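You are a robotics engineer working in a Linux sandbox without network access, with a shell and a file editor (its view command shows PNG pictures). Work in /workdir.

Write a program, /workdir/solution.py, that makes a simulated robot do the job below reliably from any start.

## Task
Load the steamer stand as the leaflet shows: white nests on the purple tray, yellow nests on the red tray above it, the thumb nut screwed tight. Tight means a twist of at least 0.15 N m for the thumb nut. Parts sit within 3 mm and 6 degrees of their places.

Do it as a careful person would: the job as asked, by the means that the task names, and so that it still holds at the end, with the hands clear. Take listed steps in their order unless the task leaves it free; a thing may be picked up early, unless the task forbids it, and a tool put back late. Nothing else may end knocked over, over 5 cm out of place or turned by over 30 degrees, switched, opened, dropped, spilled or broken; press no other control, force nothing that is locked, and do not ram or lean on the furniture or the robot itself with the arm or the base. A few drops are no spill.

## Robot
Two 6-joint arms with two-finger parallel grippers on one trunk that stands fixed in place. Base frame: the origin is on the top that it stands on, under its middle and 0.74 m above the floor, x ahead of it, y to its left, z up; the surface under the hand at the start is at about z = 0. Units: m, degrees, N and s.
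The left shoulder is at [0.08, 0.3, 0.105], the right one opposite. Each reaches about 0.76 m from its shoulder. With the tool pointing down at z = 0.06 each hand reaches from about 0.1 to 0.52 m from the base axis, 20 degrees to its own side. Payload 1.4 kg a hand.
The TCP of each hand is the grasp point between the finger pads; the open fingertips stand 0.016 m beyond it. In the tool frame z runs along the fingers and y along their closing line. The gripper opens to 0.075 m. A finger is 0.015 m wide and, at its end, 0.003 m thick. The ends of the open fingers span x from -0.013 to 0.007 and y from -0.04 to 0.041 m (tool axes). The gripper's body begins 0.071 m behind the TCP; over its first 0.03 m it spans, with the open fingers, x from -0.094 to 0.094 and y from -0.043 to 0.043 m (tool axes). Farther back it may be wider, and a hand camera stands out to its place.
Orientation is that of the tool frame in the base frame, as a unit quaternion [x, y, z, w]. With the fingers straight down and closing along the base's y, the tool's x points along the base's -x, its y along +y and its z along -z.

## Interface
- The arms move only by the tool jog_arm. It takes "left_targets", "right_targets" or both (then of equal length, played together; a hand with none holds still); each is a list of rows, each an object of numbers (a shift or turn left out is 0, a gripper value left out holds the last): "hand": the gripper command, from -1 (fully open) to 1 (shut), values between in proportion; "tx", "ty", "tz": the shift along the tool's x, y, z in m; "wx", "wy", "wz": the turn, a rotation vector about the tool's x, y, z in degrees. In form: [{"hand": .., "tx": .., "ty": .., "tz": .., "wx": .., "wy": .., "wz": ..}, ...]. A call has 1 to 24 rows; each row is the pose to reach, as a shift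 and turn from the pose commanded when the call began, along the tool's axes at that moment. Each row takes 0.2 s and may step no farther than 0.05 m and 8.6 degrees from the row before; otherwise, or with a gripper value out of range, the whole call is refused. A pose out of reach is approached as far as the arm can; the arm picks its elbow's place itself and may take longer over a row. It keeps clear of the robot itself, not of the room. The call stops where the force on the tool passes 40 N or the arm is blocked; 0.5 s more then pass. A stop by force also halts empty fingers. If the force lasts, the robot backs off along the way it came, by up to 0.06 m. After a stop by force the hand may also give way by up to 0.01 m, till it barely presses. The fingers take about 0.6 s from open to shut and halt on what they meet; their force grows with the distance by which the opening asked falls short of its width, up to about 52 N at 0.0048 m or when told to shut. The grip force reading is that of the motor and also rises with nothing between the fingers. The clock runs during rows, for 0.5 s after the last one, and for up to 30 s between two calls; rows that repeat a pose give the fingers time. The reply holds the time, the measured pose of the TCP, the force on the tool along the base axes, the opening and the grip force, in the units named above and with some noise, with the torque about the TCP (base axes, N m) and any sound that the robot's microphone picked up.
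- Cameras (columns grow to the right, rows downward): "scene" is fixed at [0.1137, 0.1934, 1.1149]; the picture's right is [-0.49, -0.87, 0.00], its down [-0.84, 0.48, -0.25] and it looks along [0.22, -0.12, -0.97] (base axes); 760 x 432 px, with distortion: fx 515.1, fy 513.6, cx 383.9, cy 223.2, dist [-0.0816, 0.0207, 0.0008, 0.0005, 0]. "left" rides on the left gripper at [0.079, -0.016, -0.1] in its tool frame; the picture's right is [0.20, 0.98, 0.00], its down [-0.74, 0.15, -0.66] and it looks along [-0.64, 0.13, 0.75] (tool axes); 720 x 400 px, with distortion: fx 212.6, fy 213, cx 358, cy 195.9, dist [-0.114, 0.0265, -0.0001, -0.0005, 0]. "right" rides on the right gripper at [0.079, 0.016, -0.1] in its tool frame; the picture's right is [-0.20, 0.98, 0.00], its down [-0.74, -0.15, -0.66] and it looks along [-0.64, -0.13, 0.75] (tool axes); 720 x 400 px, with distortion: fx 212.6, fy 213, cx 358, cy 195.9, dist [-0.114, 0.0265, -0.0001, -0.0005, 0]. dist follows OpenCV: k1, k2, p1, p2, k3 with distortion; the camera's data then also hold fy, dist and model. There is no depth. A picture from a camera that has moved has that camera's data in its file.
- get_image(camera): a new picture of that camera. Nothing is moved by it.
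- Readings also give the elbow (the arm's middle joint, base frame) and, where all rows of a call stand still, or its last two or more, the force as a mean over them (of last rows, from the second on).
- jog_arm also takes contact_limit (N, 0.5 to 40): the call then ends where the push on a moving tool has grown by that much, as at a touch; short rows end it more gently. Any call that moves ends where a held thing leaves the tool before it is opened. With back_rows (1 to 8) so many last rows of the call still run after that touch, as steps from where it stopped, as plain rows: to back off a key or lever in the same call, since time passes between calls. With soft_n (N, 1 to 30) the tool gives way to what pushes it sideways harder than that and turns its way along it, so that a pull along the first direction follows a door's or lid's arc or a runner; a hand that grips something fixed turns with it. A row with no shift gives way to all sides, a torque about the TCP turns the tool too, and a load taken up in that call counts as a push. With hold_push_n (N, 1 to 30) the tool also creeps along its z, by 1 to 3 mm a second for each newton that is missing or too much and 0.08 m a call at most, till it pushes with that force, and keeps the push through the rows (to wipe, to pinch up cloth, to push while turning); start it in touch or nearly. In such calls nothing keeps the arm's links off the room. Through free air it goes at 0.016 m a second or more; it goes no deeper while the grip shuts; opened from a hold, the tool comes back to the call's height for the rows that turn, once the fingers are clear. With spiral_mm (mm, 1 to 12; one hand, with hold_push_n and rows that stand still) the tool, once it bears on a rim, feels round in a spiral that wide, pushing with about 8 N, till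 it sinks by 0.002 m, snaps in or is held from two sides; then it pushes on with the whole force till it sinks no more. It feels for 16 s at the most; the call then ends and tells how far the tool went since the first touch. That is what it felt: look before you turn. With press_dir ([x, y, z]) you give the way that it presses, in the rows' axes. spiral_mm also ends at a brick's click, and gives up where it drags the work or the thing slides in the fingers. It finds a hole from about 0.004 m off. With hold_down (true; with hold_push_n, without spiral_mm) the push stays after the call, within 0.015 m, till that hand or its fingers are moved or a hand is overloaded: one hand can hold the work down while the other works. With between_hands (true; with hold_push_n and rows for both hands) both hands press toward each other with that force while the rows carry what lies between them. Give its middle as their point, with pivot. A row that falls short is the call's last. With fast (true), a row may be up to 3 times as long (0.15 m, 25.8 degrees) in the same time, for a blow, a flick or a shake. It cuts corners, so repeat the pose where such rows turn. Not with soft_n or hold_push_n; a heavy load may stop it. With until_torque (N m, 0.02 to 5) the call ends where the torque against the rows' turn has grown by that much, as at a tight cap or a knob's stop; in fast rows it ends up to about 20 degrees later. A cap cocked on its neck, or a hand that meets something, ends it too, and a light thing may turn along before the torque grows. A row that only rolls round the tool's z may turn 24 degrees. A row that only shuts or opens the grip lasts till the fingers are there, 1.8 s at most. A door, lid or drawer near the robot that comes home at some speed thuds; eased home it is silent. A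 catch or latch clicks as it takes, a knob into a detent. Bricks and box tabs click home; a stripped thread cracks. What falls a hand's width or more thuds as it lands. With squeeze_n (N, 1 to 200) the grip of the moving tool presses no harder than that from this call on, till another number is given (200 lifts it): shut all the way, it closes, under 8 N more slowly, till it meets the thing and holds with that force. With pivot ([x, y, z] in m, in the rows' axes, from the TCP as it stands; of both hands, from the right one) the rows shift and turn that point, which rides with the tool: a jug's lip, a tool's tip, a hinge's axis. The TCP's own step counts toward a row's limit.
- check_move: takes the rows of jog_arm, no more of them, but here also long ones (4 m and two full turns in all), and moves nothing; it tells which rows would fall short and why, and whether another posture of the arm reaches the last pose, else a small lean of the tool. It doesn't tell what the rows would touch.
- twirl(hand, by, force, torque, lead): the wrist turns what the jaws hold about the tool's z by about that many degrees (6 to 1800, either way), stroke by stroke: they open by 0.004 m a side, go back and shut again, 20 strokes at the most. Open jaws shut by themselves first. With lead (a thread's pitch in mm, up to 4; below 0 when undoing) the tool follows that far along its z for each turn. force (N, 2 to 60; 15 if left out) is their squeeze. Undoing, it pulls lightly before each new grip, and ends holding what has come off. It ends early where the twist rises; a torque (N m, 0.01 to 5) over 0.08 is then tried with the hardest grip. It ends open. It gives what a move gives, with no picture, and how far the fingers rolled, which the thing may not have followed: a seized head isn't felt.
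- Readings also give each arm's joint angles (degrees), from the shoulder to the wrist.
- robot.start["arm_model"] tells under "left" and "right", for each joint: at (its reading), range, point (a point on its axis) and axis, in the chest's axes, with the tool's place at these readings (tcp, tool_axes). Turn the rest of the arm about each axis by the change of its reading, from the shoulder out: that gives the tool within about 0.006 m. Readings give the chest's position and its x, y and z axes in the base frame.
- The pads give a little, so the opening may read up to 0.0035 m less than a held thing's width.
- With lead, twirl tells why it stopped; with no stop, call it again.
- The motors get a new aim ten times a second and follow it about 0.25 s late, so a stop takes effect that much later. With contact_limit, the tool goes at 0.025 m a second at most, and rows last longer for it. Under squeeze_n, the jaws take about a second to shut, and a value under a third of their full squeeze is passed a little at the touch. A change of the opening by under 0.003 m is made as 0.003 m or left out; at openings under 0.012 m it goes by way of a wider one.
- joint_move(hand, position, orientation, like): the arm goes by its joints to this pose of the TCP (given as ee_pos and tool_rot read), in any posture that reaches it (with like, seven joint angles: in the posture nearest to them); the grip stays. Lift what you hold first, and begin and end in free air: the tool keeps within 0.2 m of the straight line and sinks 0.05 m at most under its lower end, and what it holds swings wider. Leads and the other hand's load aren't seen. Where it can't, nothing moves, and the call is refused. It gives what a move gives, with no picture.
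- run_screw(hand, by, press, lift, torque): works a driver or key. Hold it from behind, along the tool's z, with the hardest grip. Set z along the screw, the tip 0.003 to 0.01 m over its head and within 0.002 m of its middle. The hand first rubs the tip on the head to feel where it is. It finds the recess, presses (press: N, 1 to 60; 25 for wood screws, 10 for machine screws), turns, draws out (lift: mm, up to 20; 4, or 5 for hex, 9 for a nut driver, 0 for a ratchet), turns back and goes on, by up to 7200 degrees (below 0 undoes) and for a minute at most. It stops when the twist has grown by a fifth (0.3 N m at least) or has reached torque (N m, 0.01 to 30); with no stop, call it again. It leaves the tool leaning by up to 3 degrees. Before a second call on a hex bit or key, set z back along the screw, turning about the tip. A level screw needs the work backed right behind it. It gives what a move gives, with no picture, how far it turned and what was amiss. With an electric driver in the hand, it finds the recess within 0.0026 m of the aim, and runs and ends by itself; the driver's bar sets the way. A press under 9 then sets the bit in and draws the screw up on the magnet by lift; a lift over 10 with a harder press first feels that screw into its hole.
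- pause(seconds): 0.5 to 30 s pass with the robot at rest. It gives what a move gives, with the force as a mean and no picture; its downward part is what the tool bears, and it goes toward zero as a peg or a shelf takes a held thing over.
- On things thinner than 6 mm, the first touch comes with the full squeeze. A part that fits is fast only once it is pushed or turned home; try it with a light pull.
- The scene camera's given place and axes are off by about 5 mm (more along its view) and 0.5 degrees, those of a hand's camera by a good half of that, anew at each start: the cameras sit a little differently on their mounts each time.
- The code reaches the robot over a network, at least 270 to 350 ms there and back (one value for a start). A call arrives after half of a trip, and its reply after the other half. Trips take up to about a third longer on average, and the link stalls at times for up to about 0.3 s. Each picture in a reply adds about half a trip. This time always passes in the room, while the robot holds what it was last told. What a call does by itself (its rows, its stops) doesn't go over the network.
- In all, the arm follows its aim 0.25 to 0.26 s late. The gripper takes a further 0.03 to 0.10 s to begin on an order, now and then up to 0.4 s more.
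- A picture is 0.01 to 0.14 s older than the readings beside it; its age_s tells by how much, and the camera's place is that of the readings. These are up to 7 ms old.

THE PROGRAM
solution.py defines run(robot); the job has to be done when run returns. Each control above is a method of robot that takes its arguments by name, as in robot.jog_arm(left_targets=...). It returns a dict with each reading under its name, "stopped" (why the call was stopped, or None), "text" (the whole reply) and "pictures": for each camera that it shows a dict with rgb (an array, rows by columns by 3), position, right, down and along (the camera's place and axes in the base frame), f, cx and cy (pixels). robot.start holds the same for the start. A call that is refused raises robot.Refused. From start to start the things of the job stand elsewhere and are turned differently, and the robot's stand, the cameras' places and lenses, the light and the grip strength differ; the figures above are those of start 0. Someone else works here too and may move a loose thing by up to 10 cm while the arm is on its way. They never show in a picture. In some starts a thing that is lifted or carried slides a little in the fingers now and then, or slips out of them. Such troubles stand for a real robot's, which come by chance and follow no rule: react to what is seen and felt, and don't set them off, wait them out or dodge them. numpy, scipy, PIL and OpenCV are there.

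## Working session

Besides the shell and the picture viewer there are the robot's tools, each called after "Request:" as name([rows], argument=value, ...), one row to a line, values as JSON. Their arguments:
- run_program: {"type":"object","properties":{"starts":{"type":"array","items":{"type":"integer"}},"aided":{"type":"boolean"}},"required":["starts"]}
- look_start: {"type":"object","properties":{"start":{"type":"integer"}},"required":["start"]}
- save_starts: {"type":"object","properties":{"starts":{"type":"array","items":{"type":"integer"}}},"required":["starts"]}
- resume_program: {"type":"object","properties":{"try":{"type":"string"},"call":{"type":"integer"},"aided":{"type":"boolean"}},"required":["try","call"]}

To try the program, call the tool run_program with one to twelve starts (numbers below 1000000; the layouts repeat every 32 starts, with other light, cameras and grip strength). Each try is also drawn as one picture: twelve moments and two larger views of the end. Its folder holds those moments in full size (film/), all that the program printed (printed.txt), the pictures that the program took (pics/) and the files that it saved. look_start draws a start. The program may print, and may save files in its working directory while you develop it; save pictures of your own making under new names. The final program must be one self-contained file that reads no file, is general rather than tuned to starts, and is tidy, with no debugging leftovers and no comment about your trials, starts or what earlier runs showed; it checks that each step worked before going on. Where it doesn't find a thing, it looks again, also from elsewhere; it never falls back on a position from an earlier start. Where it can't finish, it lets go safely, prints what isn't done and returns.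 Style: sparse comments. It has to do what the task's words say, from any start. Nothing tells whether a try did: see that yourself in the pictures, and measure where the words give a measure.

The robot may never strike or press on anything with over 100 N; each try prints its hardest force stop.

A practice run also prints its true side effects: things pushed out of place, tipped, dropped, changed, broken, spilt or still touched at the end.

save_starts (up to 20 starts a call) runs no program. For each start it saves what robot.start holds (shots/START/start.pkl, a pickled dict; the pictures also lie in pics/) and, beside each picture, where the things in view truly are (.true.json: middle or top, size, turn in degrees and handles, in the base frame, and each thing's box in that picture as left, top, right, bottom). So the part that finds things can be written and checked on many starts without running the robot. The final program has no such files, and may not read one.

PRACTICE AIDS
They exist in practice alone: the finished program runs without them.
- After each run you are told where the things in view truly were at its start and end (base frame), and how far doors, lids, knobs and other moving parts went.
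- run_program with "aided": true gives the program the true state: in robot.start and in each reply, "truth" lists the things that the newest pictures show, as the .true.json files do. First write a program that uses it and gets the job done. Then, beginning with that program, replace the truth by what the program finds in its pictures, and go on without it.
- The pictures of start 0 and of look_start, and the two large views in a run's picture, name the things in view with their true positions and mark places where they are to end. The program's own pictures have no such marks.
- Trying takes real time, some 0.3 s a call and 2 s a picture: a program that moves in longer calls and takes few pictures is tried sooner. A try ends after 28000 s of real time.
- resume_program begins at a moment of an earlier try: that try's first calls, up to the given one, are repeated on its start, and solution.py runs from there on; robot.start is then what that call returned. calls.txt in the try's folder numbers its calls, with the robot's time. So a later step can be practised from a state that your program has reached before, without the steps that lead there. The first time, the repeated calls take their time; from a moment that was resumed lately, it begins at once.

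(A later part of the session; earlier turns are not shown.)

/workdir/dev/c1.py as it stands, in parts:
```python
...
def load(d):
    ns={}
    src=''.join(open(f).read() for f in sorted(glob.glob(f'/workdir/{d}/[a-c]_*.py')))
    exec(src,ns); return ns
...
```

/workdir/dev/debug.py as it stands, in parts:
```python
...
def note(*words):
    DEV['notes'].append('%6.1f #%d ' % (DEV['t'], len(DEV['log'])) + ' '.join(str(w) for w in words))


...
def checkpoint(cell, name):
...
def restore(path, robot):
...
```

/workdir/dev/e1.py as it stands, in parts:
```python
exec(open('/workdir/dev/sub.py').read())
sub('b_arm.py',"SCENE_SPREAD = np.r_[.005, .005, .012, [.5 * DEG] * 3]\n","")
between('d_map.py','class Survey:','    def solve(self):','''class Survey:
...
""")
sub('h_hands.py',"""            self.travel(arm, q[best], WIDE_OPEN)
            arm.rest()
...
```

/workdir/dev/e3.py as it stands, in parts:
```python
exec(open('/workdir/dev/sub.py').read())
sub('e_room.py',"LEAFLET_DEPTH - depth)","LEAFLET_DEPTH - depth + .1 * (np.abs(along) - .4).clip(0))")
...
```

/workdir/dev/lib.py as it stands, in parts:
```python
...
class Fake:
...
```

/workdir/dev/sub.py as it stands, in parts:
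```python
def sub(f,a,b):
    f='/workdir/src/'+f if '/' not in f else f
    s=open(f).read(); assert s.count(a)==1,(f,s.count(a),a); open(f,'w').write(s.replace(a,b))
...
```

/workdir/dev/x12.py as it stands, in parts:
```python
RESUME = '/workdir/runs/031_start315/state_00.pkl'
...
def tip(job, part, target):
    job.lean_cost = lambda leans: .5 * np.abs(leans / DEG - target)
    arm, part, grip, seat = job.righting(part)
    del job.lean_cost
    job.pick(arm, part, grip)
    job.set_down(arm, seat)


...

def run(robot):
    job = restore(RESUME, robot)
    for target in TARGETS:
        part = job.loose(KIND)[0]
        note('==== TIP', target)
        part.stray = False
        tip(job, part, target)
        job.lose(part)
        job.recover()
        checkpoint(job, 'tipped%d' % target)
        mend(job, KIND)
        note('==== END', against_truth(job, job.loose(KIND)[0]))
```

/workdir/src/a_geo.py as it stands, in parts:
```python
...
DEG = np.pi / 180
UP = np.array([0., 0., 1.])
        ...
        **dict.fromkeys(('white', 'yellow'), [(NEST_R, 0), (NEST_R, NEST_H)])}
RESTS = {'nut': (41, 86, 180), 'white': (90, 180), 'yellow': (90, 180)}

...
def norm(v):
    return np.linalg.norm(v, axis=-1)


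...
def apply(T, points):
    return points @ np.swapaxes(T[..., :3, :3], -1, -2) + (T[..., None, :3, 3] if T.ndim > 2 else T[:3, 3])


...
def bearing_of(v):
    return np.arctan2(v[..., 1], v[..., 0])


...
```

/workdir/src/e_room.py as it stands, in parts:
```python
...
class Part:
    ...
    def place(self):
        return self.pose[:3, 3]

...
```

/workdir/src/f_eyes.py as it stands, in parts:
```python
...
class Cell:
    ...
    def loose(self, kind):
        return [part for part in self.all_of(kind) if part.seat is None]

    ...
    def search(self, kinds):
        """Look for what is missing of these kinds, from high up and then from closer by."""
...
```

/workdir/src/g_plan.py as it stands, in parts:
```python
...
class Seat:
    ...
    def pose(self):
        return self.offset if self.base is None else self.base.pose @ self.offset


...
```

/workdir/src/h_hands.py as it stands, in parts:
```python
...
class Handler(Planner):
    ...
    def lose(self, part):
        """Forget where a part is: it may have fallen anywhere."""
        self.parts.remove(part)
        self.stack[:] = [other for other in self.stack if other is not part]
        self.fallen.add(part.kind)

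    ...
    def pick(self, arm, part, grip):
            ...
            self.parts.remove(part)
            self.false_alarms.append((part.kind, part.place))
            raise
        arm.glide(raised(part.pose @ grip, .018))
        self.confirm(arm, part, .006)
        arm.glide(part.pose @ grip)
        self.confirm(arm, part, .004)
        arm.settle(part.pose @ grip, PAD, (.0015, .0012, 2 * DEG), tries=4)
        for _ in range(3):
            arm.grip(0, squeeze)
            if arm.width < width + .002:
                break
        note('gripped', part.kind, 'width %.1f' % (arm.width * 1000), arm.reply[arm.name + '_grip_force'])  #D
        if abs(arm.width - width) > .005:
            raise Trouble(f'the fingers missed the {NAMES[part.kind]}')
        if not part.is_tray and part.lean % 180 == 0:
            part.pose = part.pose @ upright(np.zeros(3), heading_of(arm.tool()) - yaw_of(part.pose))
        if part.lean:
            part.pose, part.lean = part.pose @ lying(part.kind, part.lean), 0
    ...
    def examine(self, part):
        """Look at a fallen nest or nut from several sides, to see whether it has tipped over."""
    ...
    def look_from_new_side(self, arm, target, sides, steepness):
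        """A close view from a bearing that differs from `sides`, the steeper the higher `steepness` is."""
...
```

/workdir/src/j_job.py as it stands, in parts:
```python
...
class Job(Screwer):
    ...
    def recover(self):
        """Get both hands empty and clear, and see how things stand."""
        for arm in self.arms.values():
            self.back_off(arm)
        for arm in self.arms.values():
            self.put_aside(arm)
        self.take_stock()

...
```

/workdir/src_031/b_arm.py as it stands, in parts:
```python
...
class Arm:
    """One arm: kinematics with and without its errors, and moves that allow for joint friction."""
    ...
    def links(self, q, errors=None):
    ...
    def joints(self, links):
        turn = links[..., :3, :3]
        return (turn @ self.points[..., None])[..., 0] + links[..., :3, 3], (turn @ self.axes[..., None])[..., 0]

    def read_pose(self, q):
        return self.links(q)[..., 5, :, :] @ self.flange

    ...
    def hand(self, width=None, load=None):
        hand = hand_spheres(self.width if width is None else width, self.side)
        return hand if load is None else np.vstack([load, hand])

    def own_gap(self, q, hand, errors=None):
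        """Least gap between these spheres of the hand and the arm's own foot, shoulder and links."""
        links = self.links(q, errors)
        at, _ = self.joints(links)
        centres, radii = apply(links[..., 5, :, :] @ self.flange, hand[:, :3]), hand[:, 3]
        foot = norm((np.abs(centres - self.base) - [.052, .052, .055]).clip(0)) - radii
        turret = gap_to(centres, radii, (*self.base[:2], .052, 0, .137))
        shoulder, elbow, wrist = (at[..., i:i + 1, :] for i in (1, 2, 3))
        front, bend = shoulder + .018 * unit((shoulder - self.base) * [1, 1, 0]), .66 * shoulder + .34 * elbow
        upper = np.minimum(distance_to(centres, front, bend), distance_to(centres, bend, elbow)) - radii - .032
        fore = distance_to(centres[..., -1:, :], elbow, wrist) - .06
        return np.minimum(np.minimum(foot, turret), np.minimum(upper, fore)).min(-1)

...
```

```bash
cd /workdir && cat > dev/c2.py <<'E'
exec(open('/workdir/dev/lib.py').read())
st,L=pickle.load(open('runs/032_start315/log.pkl','rb'))
st0,_=pickle.load(open('runs/031_start315/log.pkl','rb'))
job=restore('/workdir/runs/031_start315/state_00.pkl',Fake(st0))
arm=job.arms['right']
M=pickle.load(open('runs/032_start315/moves.pkl','rb'))
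for m in M[-4:]:
    print(m[0],m[-1],m[2]/DEG,m[3][0]/DEG,m[4]/DEG)
    for q in (m[2],m[3][0],m[3][-1],m[4]):
        T=arm.read_pose(q); h=arm.hand(.034)
        print('   ',T[:3,3]*1000,'own',arm.own_gap(q,h)*1000, 'cam',apply(T,h[-1,:3])*1000, 'motor', apply(T,np.array([-.044,0,-.175]))*1000, 'wrist', arm.joints(arm.links(q))[0][3:5]*1000)
print(L[-1][2]['text'])
E
python dev/c2.py
```

```text
5 follow [ 55.87 -39.1  154.46  22.85 116.25  24.65] [ 56.33 -38.38 156.37  18.11 117.25  24.87] [ 56.55 -36.78 159.09  16.11 117.08  25.14]
    [ 233.32 -145.87   59.9 ] own 42.798878359793974 cam [  94.63 -179.24   72.59] motor [ 137.88 -178.04  209.63] wrist [[ 116.33 -216.67  259.02]
 [ 160.48 -151.44  230.12]]
    [ 237.95 -140.42   56.15] own 52.12136933321726 cam [  98.74 -173.17   63.77] motor [ 137.82 -175.82  202.03] wrist [[ 115.67 -216.22  249.82]
 [ 159.86 -149.8   223.84]]
    [ 233.18 -145.17   36.09] own 48.3513532410091 cam [  94.43 -178.55   48.12] motor [ 137.05 -177.47  185.35] wrist [[ 115.74 -216.36  234.68]
 [ 159.49 -150.79  205.93]]
    [ 232.8 -145.4   37.1] own 48.63542552673701 cam [  93.93 -178.26   49.21] motor [ 136.52 -176.77  186.45] wrist [[ 115.61 -215.59  236.05]
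 [ 158.91 -149.93  206.86]]
7 follow [ 56.73 -37.03 159.21  16.16 117.11  25.19] [ 56.27 -36.17 160.87  11.59 116.03  24.47] [ 56.05 -34.11 162.71   9.67 116.46  24.5 ]
    [ 232.11 -145.23   37.19] own 48.48232335040455 cam [  93.3  -178.42   49.11] motor [ 135.76 -177.09  186.39] wrist [[ 114.93 -216.04  235.92]
 [ 158.05 -150.2   206.86]]
    [ 235.09 -139.51   32.81] own 52.09955054823147 cam [  96.61 -174.8    42.18] motor [ 137.51 -176.85  179.93] wrist [[ 115.31 -216.95  227.81]
 [ 159.51 -150.65  201.56]]
    [ 233.15 -145.31   18.04] own 48.138472330372785 cam [  94.41 -178.76   29.92] motor [ 136.88 -177.67  167.2 ] wrist [[ 115.55 -216.61  216.48]
 [ 159.3  -151.01  187.81]]
    [ 233.3 -145.8   18.4] own 47.416799511490765 cam [  94.67 -179.48   30.91] motor [ 137.59 -177.59  168.04] wrist [[ 116.22 -216.26  217.49]
 [ 160.14 -150.91  188.51]]
9 grip [ 56.05 -34.26 162.83   9.73 116.26  24.36] [ 56.26 -34.18 162.98   9.24 116.67  24.77] [ 56.3  -34.26 162.71   9.73 116.47  24.7 ]
    [ 232.62 -145.99   17.92] own 46.688694079541115 cam [  94.15 -180.21   30.7 ] motor [ 137.31 -178.05  167.75] wrist [[ 115.93 -216.69  217.21]
 [ 159.84 -151.35  188.19]]
    [ 233.15 -145.31   18.04] own 48.138472330372785 cam [  94.41 -178.76   29.92] motor [ 136.88 -177.67  167.2 ] wrist [[ 115.55 -216.61  216.48]
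 [ 159.3  -151.01  187.81]]
    [ 233.15 -145.31   18.04] own 48.138472330372785 cam [  94.41 -178.76   29.92] motor [ 136.88 -177.67  167.2 ] wrist [[ 115.55 -216.61  216.48]
 [ 159.3  -151.01  187.81]]
    [ 232.6 -144.9   18.8] own 48.002541073260836 cam [  94.03 -178.9    31.16] motor [ 136.94 -177.43  168.3 ] wrist [[ 115.69 -216.26  217.68]
 [ 159.34 -150.68  188.83]]
11 follow [ 56.41 -34.47 162.8    9.85 116.38  24.76] [ 56.41 -35.51 161.11  14.21 116.25  24.77] [ 56.2  -35.03 162.77  10.59 116.37  24.58]
    [ 231.83 -144.84   18.69] own 47.75943013661101 cam [  93.35 -179.14   31.17] motor [ 136.41 -177.77  168.26] wrist [[ 115.22 -216.64  217.63]
 [ 158.76 -150.98  188.78]]
    [ 228.85 -148.66   23.41] own 44.06634048472434 cam [  90.66 -182.83   39.05] motor [ 136.07 -178.3   175.31] wrist [[ 115.66 -215.97  225.92]
 [ 158.73 -151.02  194.83]]
    [ 232.45 -143.9    54.77] own 45.60993457470575 cam [  93.93 -178.26   66.72] motor [ 136.67 -177.69  203.92] wrist [[ 115.26 -216.78  253.02]
 [ 158.97 -151.02  224.65]]
    [ 231.5 -146.9   19.2] own 45.93499052682977 cam [  92.98 -180.97   31.96] motor [ 136.18 -179.04  169.01] wrist [[ 114.93 -217.71  218.51]
 [ 158.66 -152.28  189.43]]
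t: 342.1
left_ee_pos: [0.0443, 0.5512, 0.2692]
left_tool_rot: [0.745, -0.623, -0.174, -0.162]
left_ft_force: [-0.2, 0.3, 0.6]
left_moment: [-0.03, 0.01, -0.03]
left_width: 0.075
left_grip_force: 0.2
left_joint angles: [-93.6, -11.2, 0.0, 81.5, 82.2, 91.5, 6.1]
left_elbow: [0.0621, 0.2693, 0.3642]
right_ee_pos: [0.2315, -0.1469, 0.0192]
right_tool_rot: [-0.17, 0.898, 0.062, 0.402]
right_ft_force: [1.4, -1.2, -1.9]
right_moment: [0.08, -0.02, 0.09]
right_width: 0.033
right_grip_force: 21.4
right_joint angles: [56.2, -34.9, 0.0, 162.8, 10.6, 116.4, 24.6]
right_elbow: [-0.013, -0.4092, 0.3221]
right hand out of reach, approached as far as the arm can: row 1 (row 1: the arm would meet the robot's body; short by 0.004 m and 1.0 degrees)
right joints allow a turn about the tool's z of: [90.0, 0.0]
chest position: [-0.0001, 0.0001, 0.1049]
chest axes: [[1.0, 0.0, 0.0], [0.0, 1.0, 0.0], [0.0, 0.0, 1.0]]
```

View /workdir/runs/032_start315/film.png

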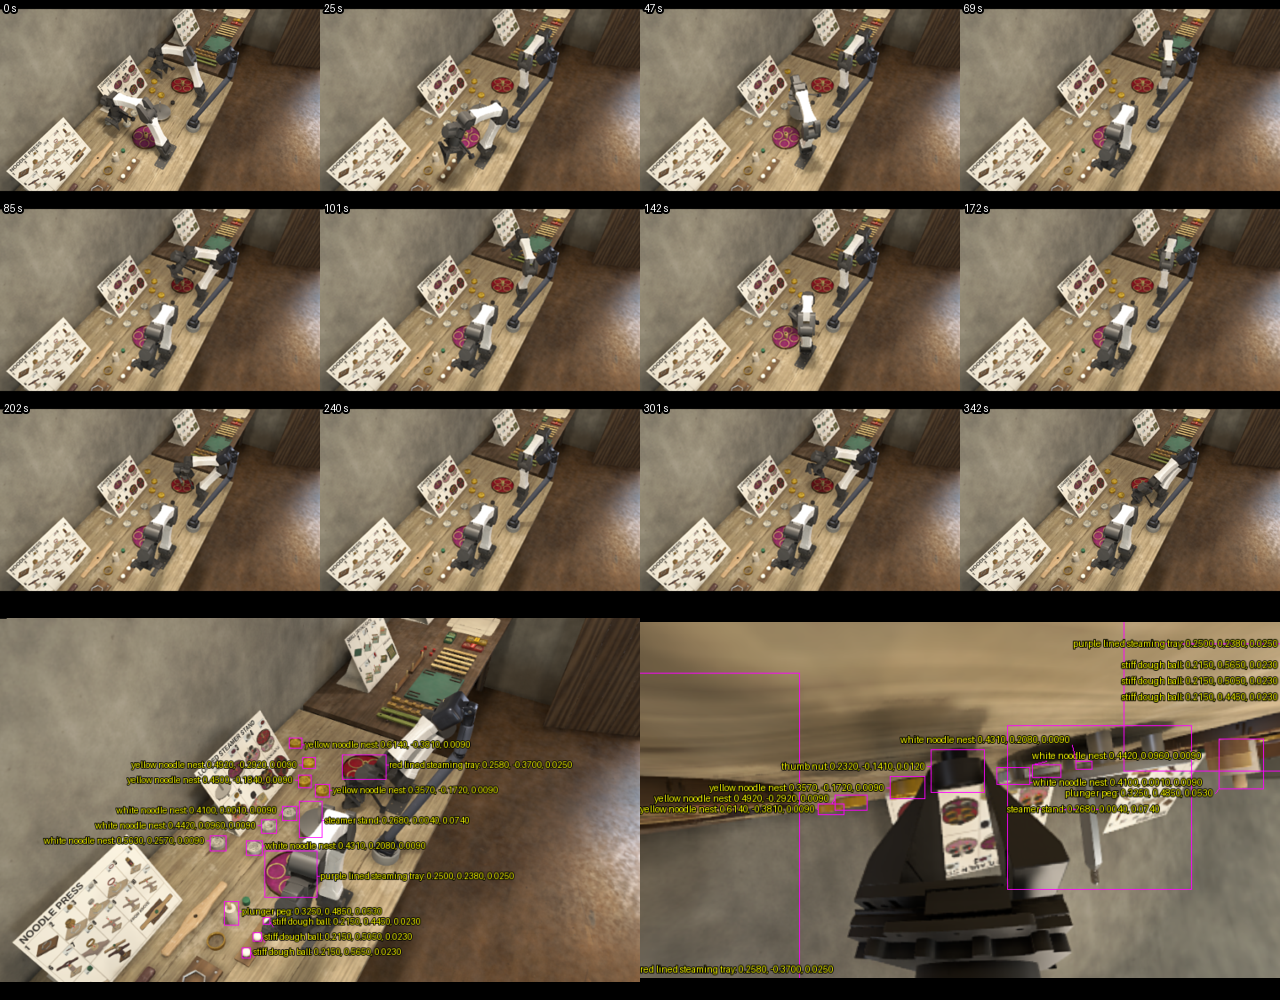

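```bash
cd /workdir && grep -h "out of reach" runs/02[5-9]_*/notes.txt runs/03*/notes.txt | grep "!" | cut -c1-220 | sed 's/^ *[0-9.]* #[0-9]* *//' | sort | uniq -c | sort -rn | head -20; python - <<'E'
exec(open('/workdir/dev/lib.py').read())
st0,L=pickle.load(open('runs/031_start315/log.pkl','rb'))
a=Arm(Fake(st0),'right'); print(a.base)
p=st0['pictures']['scene']; cv2.imwrite('dev/m1.png',cv2.resize(p['rgb'][...,::-1][100:432,150:600],None,fx=2.5,fy=2.5,interpolation=cv2.INTER_CUBIC))
E
```

```text
      1 ! jog_arm {'right hand out of reach, approached as far as the arm can': "row 6 (row 6: the arm would meet the robot's body; short by 0.003 m and 0.0 degrees)"}
      1 ! jog_arm {'right hand out of reach, approached as far as the arm can': "row 3 (row 3: the arm would meet the robot's body; short by 0.006 m and 1.0 degrees)"}
      1 ! jog_arm {'right hand out of reach, approached as far as the arm can': "row 3 (row 3: the arm would meet the robot's body; short by 0.004 m and 1.0 degrees)"}
      1 ! jog_arm {'right hand out of reach, approached as far as the arm can': "row 1 (row 1: the arm would meet the robot's body; short by 0.004 m and 1.0 degrees)"}
[ 0.06 -0.3   0.  ]
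```

View /workdir/dev/m1.png

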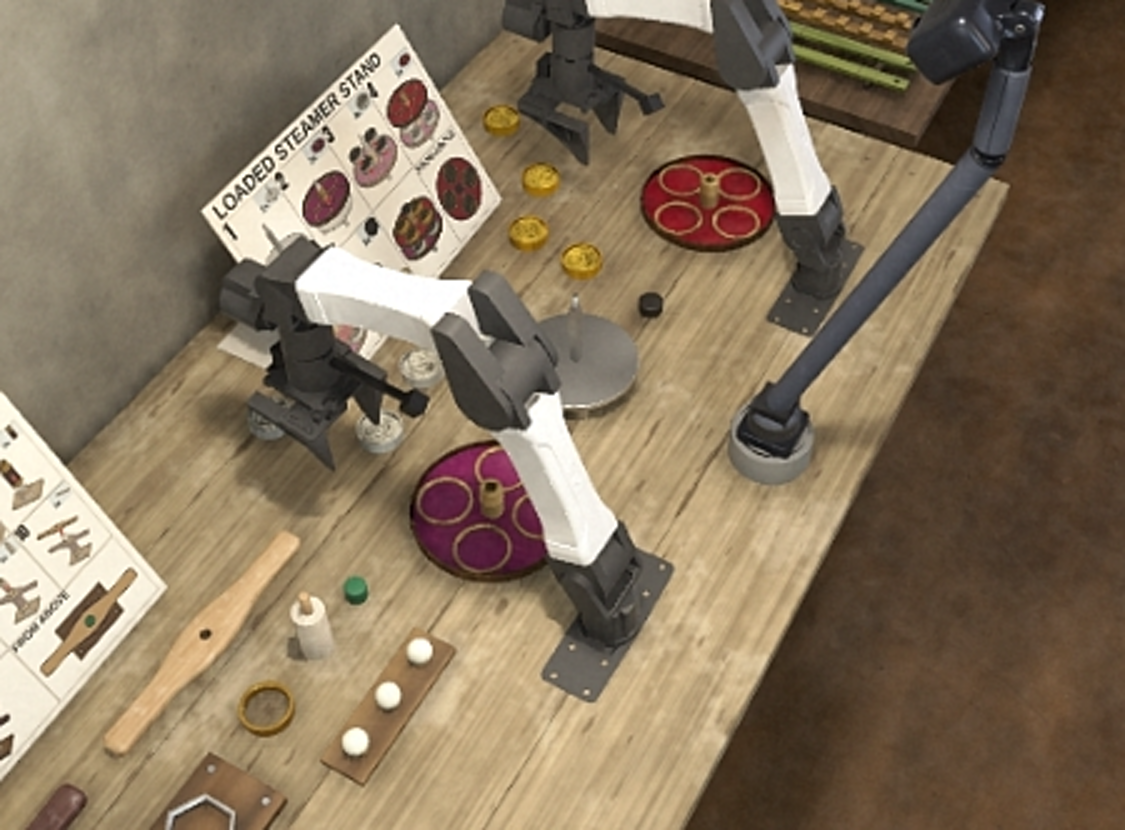

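```bash
cd /workdir && grep -l "meet the robot" runs/*/notes.txt; cat > dev/c3.py <<'E'
exec(open('/workdir/dev/lib.py').read())
import re
st0,_=pickle.load(open('runs/031_start315/log.pkl','rb'))
for f in sorted(glob.glob('runs/0[23]*/notes.txt')):
    N=open(f).read()
    ev=re.findall(r"#(\d+)   ! jog_arm \{'(\w+) hand out of reach[^\n]*row (\d+): the arm would meet the robot's body; short by ([\d.]+)",N)
    if not ev or not os.path.exists(f.replace('notes.txt','moves.pkl')): continue
    M=pickle.load(open(f.replace('notes.txt','moves.pkl'),'rb'))
    for n,side,row,short in ev:
        arm=Arm(Fake(st0),side)
        m=[m for m in M if m[0]==int(n)]
        if not m: continue
        q=m[0][3][int(row)-1]; T=arm.read_pose(q); h=arm.hand(.05)
        c=apply(T,h[:,:3])-arm.base
        print(f,n,side,short,m[0][-1],'own %.0f'%(arm.own_gap(q,h)*1000),'cam',c[-1]*1000,c[-2]*1000,'tcp',(T[:3,3]-arm.base)*1000,q/DEG)
E
python dev/c3.py
```

```text
runs/020_start10/notes.txt
runs/020_start6/notes.txt
runs/026_start6/notes.txt
runs/030_start277/notes.txt
runs/032_start315/notes.txt
runs/020_start10/notes.txt 370 right 0.006 follow own 5 cam [ 87.9   55.89 195.61] [ 88.92  52.81 180.7 ] tcp [104.74  -4.71  66.95] [-28.83 -22.94 138.84  72.21  82.24  33.34]
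runs/020_start10/notes.txt 373 right 0.009 follow own 8 cam [ 90.32  56.56 212.54] [ 91.14  53.24 197.66] tcp [105.3   -6.04  84.61] [-28.   -23.22 134.8   76.7   83.28  34.37]
runs/020_start10/notes.txt 378 right 0.013 follow own 7 cam [ 89.92  56.84 213.78] [ 90.7   53.56 198.89] tcp [104.63  -5.46  85.67] [-27.91 -23.23 134.62  77.1   83.26  34.35]
runs/020_start10/notes.txt 381 right 0.013 follow own 7 cam [ 89.91  56.94 213.73] [ 90.68  53.66 198.84] tcp [104.6   -5.35  85.61] [-27.88 -23.24 134.64  77.09  83.25  34.38]
runs/020_start10/notes.txt 384 right 0.013 follow own 7 cam [ 89.91  56.94 213.73] [ 90.68  53.66 198.84] tcp [104.6   -5.35  85.61] [-27.88 -23.24 134.64  77.09  83.25  34.38]
runs/020_start10/notes.txt 387 right 0.013 follow own 7 cam [ 89.81  56.94 213.72] [ 90.58  53.66 198.84] tcp [104.5   -5.35  85.61] [-27.9  -23.27 134.66  77.1   83.25  34.36]
runs/020_start10/notes.txt 390 right 0.013 follow own 7 cam [ 89.81  56.94 213.72] [ 90.58  53.66 198.84] tcp [104.5   -5.35  85.61] [-27.9  -23.27 134.66  77.1   83.25  34.36]
runs/020_start6/notes.txt 324 right 0.004 follow own 2 cam [ 56.13  93.54 188.91] [ 58.87  87.95 174.97] tcp [98.24 16.54 75.73] [ -2.32 -28.55 137.28  74.78  93.02  41.79]
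runs/020_start6/notes.txt 327 right 0.009 follow own 0 cam [ 53.87  93.7  194.08] [ 56.54  88.24 180.08] tcp [95.69 17.86 80.02] [ -2.23 -28.85 136.57  76.17  92.59  41.51]
runs/020_start6/notes.txt 330 right 0.006 follow own 0 cam [ 53.86  93.8  194.18] [ 56.54  88.34 180.18] tcp [95.69 17.96 80.12] [ -2.19 -28.86 136.55  76.2   92.59  41.55]
runs/026_start6/notes.txt 391 right 0.004 follow own 5 cam [ 18.4   76.2  113.46] [ 25.52  71.6  100.77] tcp [105.06  15.99  16.63] [  6.16 -36.54 153.04  55.17  96.01  30.28]
runs/026_start6/notes.txt 467 right 0.006 follow own 4 cam [ 18.2   76.17 112.13] [25.34 71.27 99.56] tcp [104.88  13.45  16.93] [  6.61 -36.87 153.08  55.42  97.29  30.93]
runs/030_start277/notes.txt 547 right 0.003 follow own 1 cam [ 30.93  28.36 162.61] [ 43.56  35.83 158.42] tcp [157.26  95.55 156.66] [ 29.25 -58.61 138.88  49.09  86.51  -4.64]
runs/032_start315/notes.txt 11 right 0.004 follow own 44 cam [ 30.76 117.07  39.05] [ 44.54 121.08  33.86] tcp [168.95 151.24  23.41] [ 56.41 -35.51 161.11  14.21 116.25  24.77]
```

```bash
cd /workdir && python - <<'E'
exec(open('/workdir/dev/sub.py').read())
sub('b_arm.py',"""        foot = norm((np.abs(centres - self.base) - [.052, .052, .055]).clip(0)) - radii
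""","""        foot = np.minimum(*(norm((np.abs(centres - self.base) - half).clip(0))
                            for half in ([.052, .052, .055], [.04, .1, .022]))) - radii
""")
E
python dev/build.py dev/x12.py
```

```text
(no output)
```

Request:
resume_program(try="031_start315", call=142, aided=true)

```text
start 315: the program ran to its end; ended at 729 s after 201 calls; force stops 0; side effects: none; picture: runs/033_start315/film.png
truly, at the start (base frame, m): steamer stand middle [0.268, 0.004, 0.074], turned -100.0 degrees; purple lined steaming tray middle [0.25, 0.238, 0.025], turned -71.0 degrees; white noodle nest middle [0.41, 0.001, 0.009], turned 83.0 degrees; white noodle nest middle [0.442, 0.096, 0.009], turned 136.0 degrees; white noodle nest middle [0.431, 0.208, 0.009], turned 162.0 degrees; white noodle nest middle [0.563, 0.257, 0.009], turned 157.0 degrees; red lined steaming tray middle [0.258, -0.37, 0.025], turned 158.0 degrees; yellow noodle nest middle [0.357, -0.172, 0.009], turned 79.0 degrees; yellow noodle nest middle [0.45, -0.184, 0.009], turned 136.0 degrees; yellow noodle nest middle [0.492, -0.292, 0.009], turned 16.0 degrees; yellow noodle nest middle [0.614, -0.381, 0.009], turned -8.0 degrees; thumb nut middle [0.234, -0.139, 0.012], turned -82.0 degrees; plunger cap middle [0.325, 0.41, 0.011], turned 90.0 degrees; plunger peg middle [0.325, 0.485, 0.053], turned 90.0 degrees; stiff dough ball middle [0.215, 0.445, 0.023], turned 90.0 degrees; pale plunger bar middle [0.435, 0.54, 0.008], turned -91.0 degrees
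truly, at the end (base frame, m): steamer stand middle [0.268, 0.004, 0.074], turned -100.0 degrees; purple lined steaming tray middle [0.25, 0.238, 0.025], turned -71.0 degrees; white noodle nest middle [0.41, 0.001, 0.009], turned 83.0 degrees; white noodle nest middle [0.442, 0.096, 0.009], turned 136.0 degrees; white noodle nest middle [0.431, 0.208, 0.009], turned 162.0 degrees; white noodle nest middle [0.563, 0.257, 0.009], turned 157.0 degrees; red lined steaming tray middle [0.258, -0.37, 0.025], turned 158.0 degrees; yellow noodle nest middle [0.357, -0.172, 0.009], turned 79.0 degrees; yellow noodle nest middle [0.45, -0.184, 0.009], turned 136.0 degrees; yellow noodle nest middle [0.492, -0.292, 0.009], turned 16.0 degrees; yellow noodle nest middle [0.614, -0.381, 0.009], turned -8.0 degrees; thumb nut middle [0.406, -0.428, 0.012], turned -136.0 degrees; stiff dough ball middle [0.215, 0.565, 0.023], turned 90.0 degrees; stiff dough ball middle [0.215, 0.505, 0.023], turned 90.0 degrees; stiff dough ball middle [0.215, 0.445, 0.023], turned 90.0 degrees; plunger peg middle [0.325, 0.485, 0.053], turned 90.0 degrees
the thumb nut has tipped over
the thumb nut has tipped over
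```

```bash
cd /workdir && grep -v "match\|travel\|settle\|measured .* \(stand\|purple\|red\)\|find \(white\|yellow\|stand\|purple\|red\)" runs/033_start315/notes.txt | cut -c1-230
```

```text
   0.0 #0 ==== TIP 80
   0.0 #0 righting nut 0 right tilts [ 50. -30.] to lean 80 costs 1.8834209951017797 3.2499258383976444 [ 0.42 -0.44  0.02]
 332.1 #4 measured right nut off 1.2 from 0.14 mark 3 TRUE [0.234, -0.139, 0.012] err [ 7.44  1.18 -0.07] yaw -82/-0 tilt 0
 334.8 #6 measured right nut off 1.0 from 0.14 mark 3 TRUE [0.234, -0.139, 0.012] err [7.66 0.9  0.04] yaw -82/-0 tilt 0
 337.4 #8 measured right nut off 1.4 from 0.13 mark 3 TRUE [0.234, -0.139, 0.012] err [6.88 0.97 0.23] yaw -82/-0 tilt 0
 340.0 #9 gripped nut width 33.2 20.2
 340.0 #10 hold nut [53] 83 [ 0.99 -1.17  0.13] [-0.01 -0.04 -0.  ]
 340.0 #10    held TRUE [0.234, -0.14, 0.012] err [ 7.19  1.5  -0.  ] yaw -82/10 tilt 0 lean 0.1 pad [ 0.4   1.17 16.36]
 342.9 #12 hold nut [64] 83 [-0.01  0.02  0.13] [0.11 0.02 0.  ]
 342.9 #12    held TRUE [0.234, -0.14, 0.044] err [ 7.11  0.83 -0.04] yaw -82/10 tilt 0 lean 0.0 pad [ 0.41  1.18 16.23]
 359.1 #16 hold nut [65] 82 [-0.01  0.11  0.06] [-0.01  0.07  0.  ]
 359.1 #16    held TRUE [0.412, -0.429, 0.058] err [ 6.84 -0.52 -1.37] yaw -21/44 tilt 80 lean 79.8 pad [ 0.4   1.06 16.17]
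 364.0 #18 lowered [-1.85  2.02 -1.1 ] [-4.1, 0.3, -1.5]
 460.5 #64 find nut 0.74 False TRUE [0.406, -0.427, 0.016] err [-440.  372.   -4.] yaw -23/0 tilt 84
 460.5 #64 find nut 0.62 True TRUE [0.406, -0.427, 0.016] err [ 7.  0. -4.] yaw -23/0 tilt 84
 460.5 #64 find nut 0.56 False TRUE [0.406, -0.427, 0.016] err [-395.  357.   -4.] yaw -23/0 tilt 84
 460.5 #64 CHECKPOINT tipped80 after call 64
 477.9 #73 EXAMINE nut {0: '0.43', 41: '0.44', 86: '0.83', 180: '0.42'} 86 [ 0.42 -0.43  0.  ] yaw 71 TRUE [0.406, -0.427, 0.016] err [ 7.  0. -4.] yaw -23/0 tilt 84
 477.9 #73 righting nut 86 right tilts [-25.  50.] to lean 11 costs 2.578613909042877 1.7961332232987328 [ 0.36 -0.25  0.  ]
 477.9 #74 measured right nut off 1.3 from 0.19 mark 4 TRUE [0.406, -0.427, 0.016] err [ 8.63  0.86 -4.06] yaw -23/70 tilt 84
 490.4 #77 measured right nut off 1.7 from 0.18 mark 4 TRUE [0.406, -0.427, 0.016] err [ 7.7   0.06 -4.21] yaw -23/70 tilt 84
 492.8 #79 measured right nut off 0.1 from 0.16 mark 4 TRUE [0.406, -0.427, 0.016] err [ 7.63  0.01 -4.2 ] yaw -23/70 tilt 84
 495.1 #81 measured right nut off 1.6 from 0.14 mark 4 TRUE [0.406, -0.427, 0.016] err [ 7.63 -0.02 -4.17] yaw -23/70 tilt 84
 501.2 #84 gripped nut width 32.8 21.4
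 501.2 #85 hold nut [30] 64 [-0.1   0.67  0.03] [0.   0.02 0.  ]
 503.8 #87 hold nut [49] 72 [ 3.99 -1.14  1.66] [ 0.21  0.01 -0.  ]
 503.8 #87    held TRUE [0.408, -0.429, 0.05] err [ 7.67  1.25 -2.65] yaw -24/72 tilt 84 lean 86.2 pad [-4.03  1.19 14.18]
 515.4 #90 hold nut [47] 75 [ 0.   -1.31  0.17] [ 0.24  0.02 -0.  ]
 515.4 #90    held TRUE [0.348, -0.253, 0.052] err [10.25 -0.16  0.61] yaw -108/5 tilt 10 lean 11.4 pad [-4.04  2.56 14.  ]
 521.1 #92 lowered [-3.75 -2.49  0.82] [0.3, -0.6, 0.5]
 538.1 #103 EXAMINE nut {0: '0.91', 41: '0.73', 86: '0.48', 180: '0.90'} 0 [ 0.35 -0.25  0.  ] yaw 0 TRUE [0.342, -0.252, 0.012] err [14.12 -1.17  0.  ] yaw -108/0 tilt 0
 538.1 #103 ==== END TRUE [0.342, -0.252, 0.012] err [14.12 -1.17  0.  ] yaw -108/0 tilt 0
 538.1 #103 ==== TIP 45
 538.1 #103 righting nut 0 right tilts [ 35. -10.] to lean 45 costs 0.904331008215455 0.07630642777097646 [ 0.27 -0.21  0.01]
 543.4 #105 measured right nut off 6.0 from 0.22 mark 5 TRUE [0.342, -0.252, 0.012] err [8.36 0.34 0.03] yaw -108/0 tilt 0
 548.0 #107 measured right nut off 0.2 from 0.15 mark 5 TRUE [0.342, -0.252, 0.012] err [ 8.32  0.21 -0.09] yaw -108/-0 tilt 0
 550.3 #109 measured right nut off 1.1 from 0.14 mark 5 TRUE [0.342, -0.252, 0.012] err [ 8.37  0.2  -0.06] yaw -108/-0 tilt 0
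 552.7 #111 measured right nut off 0.8 from 0.13 mark 5 TRUE [0.342, -0.252, 0.012] err [8.38 0.25 0.  ] yaw -108/0 tilt 0
 555.4 #112 gripped nut width 32.8 21.0
 555.4 #113 hold nut [46] 72 [ 1.67 -1.59  0.08] [-0.02  0.   -0.  ]
 555.4 #113    held TRUE [0.342, -0.252, 0.012] err [ 9.48 -0.37 -0.22] yaw -108/10 tilt 0 lean 0.1 pad [-2.03  1.58 15.95]
 558.1 #115 hold nut [54] 71 [-0.01 -0.08  0.17] [-0.09 -0.04 -0.  ]
 558.1 #115    held TRUE [0.341, -0.253, 0.046] err [8.55 0.69 0.25] yaw -108/10 tilt 0 lean 0.2 pad [-2.01  1.64 15.78]
 563.4 #117 hold nut [55] 70 [-0.01 -0.05  0.02] [-0.1  -0.05 -0.  ]
 563.4 #117    held TRUE [0.271, -0.212, 0.055] err [ 8.56  0.22 -0.55] yaw -91/20 tilt 45 lean 45.0 pad [-1.98  1.66 15.77]
 568.5 #119 lowered [-4.66 -0.58 -1.15] [-0.9, -0.6, -0.1]
 663.9 #165 find nut 0.87 True TRUE [0.267, -0.213, 0.014] err [ 8. -1. -2.] yaw -90/0 tilt 47
 663.9 #165 find nut 0.78 False TRUE [0.267, -0.213, 0.014] err [-304.  161.   -2.] yaw -90/0 tilt 47
 663.9 #165 find nut 0.53 False TRUE [0.267, -0.213, 0.014] err [-277.  149.   -2.] yaw -90/0 tilt 47
 663.9 #165 find nut 0.49 False TRUE [0.267, -0.213, 0.014] err [-247.  146.   -2.] yaw -90/0 tilt 47
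 663.9 #165 CHECKPOINT tipped45 after call 165
 682.2 #174 EXAMINE nut {0: '0.51', 41: '0.91', 86: '0.49', 180: '0.47'} 41 [ 0.28 -0.21  0.  ] yaw 15 TRUE [0.267, -0.213, 0.014] err [ 8. -1. -2.] yaw -90/0 tilt 47
 682.2 #174 righting nut 41 right tilts [-10.  25.] to lean 6 costs 0.07975003288207937 0.46846107146205374 [ 0.42 -0.43  0.  ]
 682.2 #175 measured right nut off 0.2 from 0.21 mark 6 TRUE [0.267, -0.213, 0.014] err [ 8.42  0.48 -2.01] yaw -90/15 tilt 47
 690.2 #177 measured right nut off 1.5 from 0.18 mark 6 TRUE [0.267, -0.213, 0.014] err [ 7.96  0.29 -2.13] yaw -90/15 tilt 47
 692.6 #179 measured right nut off 0.2 from 0.16 mark 6 TRUE [0.267, -0.213, 0.014] err [ 8.04  0.31 -2.16] yaw -90/16 tilt 47
 695.1 #181 measured right nut off 0.5 from 0.14 mark 6 TRUE [0.267, -0.213, 0.014] err [ 8.12  0.18 -2.22] yaw -90/17 tilt 47
 699.5 #183 gripped nut width 32.8 21.8
 699.5 #184 hold nut [42] 68 [ 0.58 -0.97  0.01] [0.01 0.01 0.  ]
 699.5 #184    held TRUE [0.267, -0.215, 0.014] err [8.43 0.38 0.06] yaw -92/17 tilt 47 lean 41.2 pad [-0.34  0.97 16.43]
 702.0 #186 hold nut [48] 69 [ 0.01 -0.2   0.13] [ 0.07  0.05 -0.  ]
 702.0 #186    held TRUE [0.266, -0.215, 0.049] err [ 8.72 -0.03  0.05] yaw -92/17 tilt 47 lean 40.8 pad [-0.36  1.19 16.3 ]
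 707.8 #188 hold nut [49] 69 [ 0.01 -0.01  0.04] [ 0.07  0.06 -0.  ]
 707.8 #188    held TRUE [0.411, -0.433, 0.055] err [ 8.64  0.04 -0.42] yaw -136/-20 tilt 12 lean 6.2 pad [-0.39  1.22 16.26]
 712.8 #190 lowered [-3.11  1.1   0.46] [-1.8, 0.2, 0.3]
 728.3 #201 EXAMINE nut {0: '0.87', 41: '0.71', 86: '0.44', 180: '0.86'} 0 [ 0.41 -0.43  0.  ] yaw 0 TRUE [0.406, -0.428, 0.012] err [10.93 -1.96  0.  ] yaw -136/0 tilt 0
 728.3 #201 ==== END TRUE [0.406, -0.428, 0.012] err [10.93 -1.96  0.  ] yaw -136/0 tilt 0
```

```bash
cd /workdir && python - <<'E'
exec(open('/workdir/dev/sub.py').read())
sub('a_geo.py',"RESTS = {'nut': (41, 86, 180)","RESTS = {'nut': (47, 84, 180)")
sub('h_hands.py',"""        for _ in range(3):
            sides = [bearing_of(view.pose[:3, 3] - part.place) for view in views]
            views += filter(None, [self.look_from_new_side(arm, part.place + .01 * UP, sides, 1)])""","""        for steepness in (-1, 8, -1):
            sides = [bearing_of(view.pose[:3, 3] - part.place) for view in views]
            views += filter(None, [self.look_from_new_side(arm, part.place + .01 * UP, sides, steepness)])""")
s=open('/workdir/dev/x12.py').read()
s=s[:s.index('def run(robot)')]+'''
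def run(robot):
    job = restore(RESUME, robot)
    for kind in ('nut', 'yellow', 'white'):
        try:
            part = min(job.loose(kind), key=lambda part: abs(abs(part.place[1]) - .2) + abs(part.place[0] - .35))
            note('==== TIP', kind)
            tip(job, part, 80)
            job.lose(part)
            job.recover()
            checkpoint(job, kind + '80')
            job.search([kind])
            part = [part for part in job.loose(kind) if part.stray][0]
            job.examine(part)
            note('==== TIP ON', kind)
            tip(job, part, 165)
            job.lose(part)
            job.recover()
            checkpoint(job, kind + '165')
            for part in job.loose(kind):
                job.examine(part)
                part.stray, part.lean = False, 0
        except (Trouble, IndexError) as trouble:
            note('TROUBLE', trouble, traceback.format_exc().splitlines()[-7:-2:2])
            job.recover()
'''
open('/workdir/dev/x13.py','w').write(s)
E
python dev/build.py dev/x13.py
```

```text
(no output)
```

Request:
resume_program(try="031_start315", call=142, aided=true)

```text
start 315: the program ran to its end; ended at 1241 s after 433 calls; force stops 0; side effects: none; picture: runs/034_start315/film.png
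truly, at the start (base frame, m): steamer stand middle [0.268, 0.004, 0.074], turned -100.0 degrees; purple lined steaming tray middle [0.25, 0.238, 0.025], turned -71.0 degrees; white noodle nest middle [0.41, 0.001, 0.009], turned 83.0 degrees; white noodle nest middle [0.442, 0.096, 0.009], turned 136.0 degrees; white noodle nest middle [0.431, 0.208, 0.009], turned 162.0 degrees; white noodle nest middle [0.563, 0.257, 0.009], turned 157.0 degrees; red lined steaming tray middle [0.258, -0.37, 0.025], turned 158.0 degrees; yellow noodle nest middle [0.357, -0.172, 0.009], turned 79.0 degrees; yellow noodle nest middle [0.45, -0.184, 0.009], turned 136.0 degrees; yellow noodle nest middle [0.492, -0.292, 0.009], turned 16.0 degrees; yellow noodle nest middle [0.614, -0.381, 0.009], turned -8.0 degrees; thumb nut middle [0.234, -0.139, 0.012], turned -82.0 degrees; plunger cap middle [0.325, 0.41, 0.011], turned 90.0 degrees; plunger peg middle [0.325, 0.485, 0.053], turned 90.0 degrees; stiff dough ball middle [0.215, 0.445, 0.023], turned 90.0 degrees; pale plunger bar middle [0.435, 0.54, 0.008], turned -91.0 degrees
truly, at the end (base frame, m): steamer stand middle [0.268, 0.004, 0.074], turned -100.0 degrees; purple lined steaming tray middle [0.25, 0.238, 0.025], turned -71.0 degrees; white noodle nest middle [0.41, 0.001, 0.009], turned 83.0 degrees; white noodle nest middle [0.442, 0.096, 0.009], turned 136.0 degrees; white noodle nest middle [0.405, 0.187, 0.028], turned 160.0 degrees; white noodle nest middle [0.563, 0.257, 0.009], turned 157.0 degrees; red lined steaming tray middle [0.258, -0.37, 0.025], turned 158.0 degrees; yellow noodle nest middle [0.346, -0.163, 0.009], turned -98.0 degrees; yellow noodle nest middle [0.45, -0.184, 0.009], turned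 136.0 degrees; yellow noodle nest middle [0.492, -0.292, 0.009], turned 16.0 degrees; yellow noodle nest middle [0.614, -0.381, 0.009], turned -8.0 degrees; thumb nut middle [0.352, -0.25, 0.012], turned 111.0 degrees; stiff dough ball middle [0.215, 0.565, 0.023], turned 90.0 degrees; stiff dough ball middle [0.215, 0.505, 0.023], turned 90.0 degrees; stiff dough ball middle [0.215, 0.445, 0.023], turned 90.0 degrees; plunger peg middle [0.325, 0.485, 0.053], turned 90.0 degrees
the thumb nut has tipped over
the thumb nut has tipped over
the yellow nest has tipped over
```

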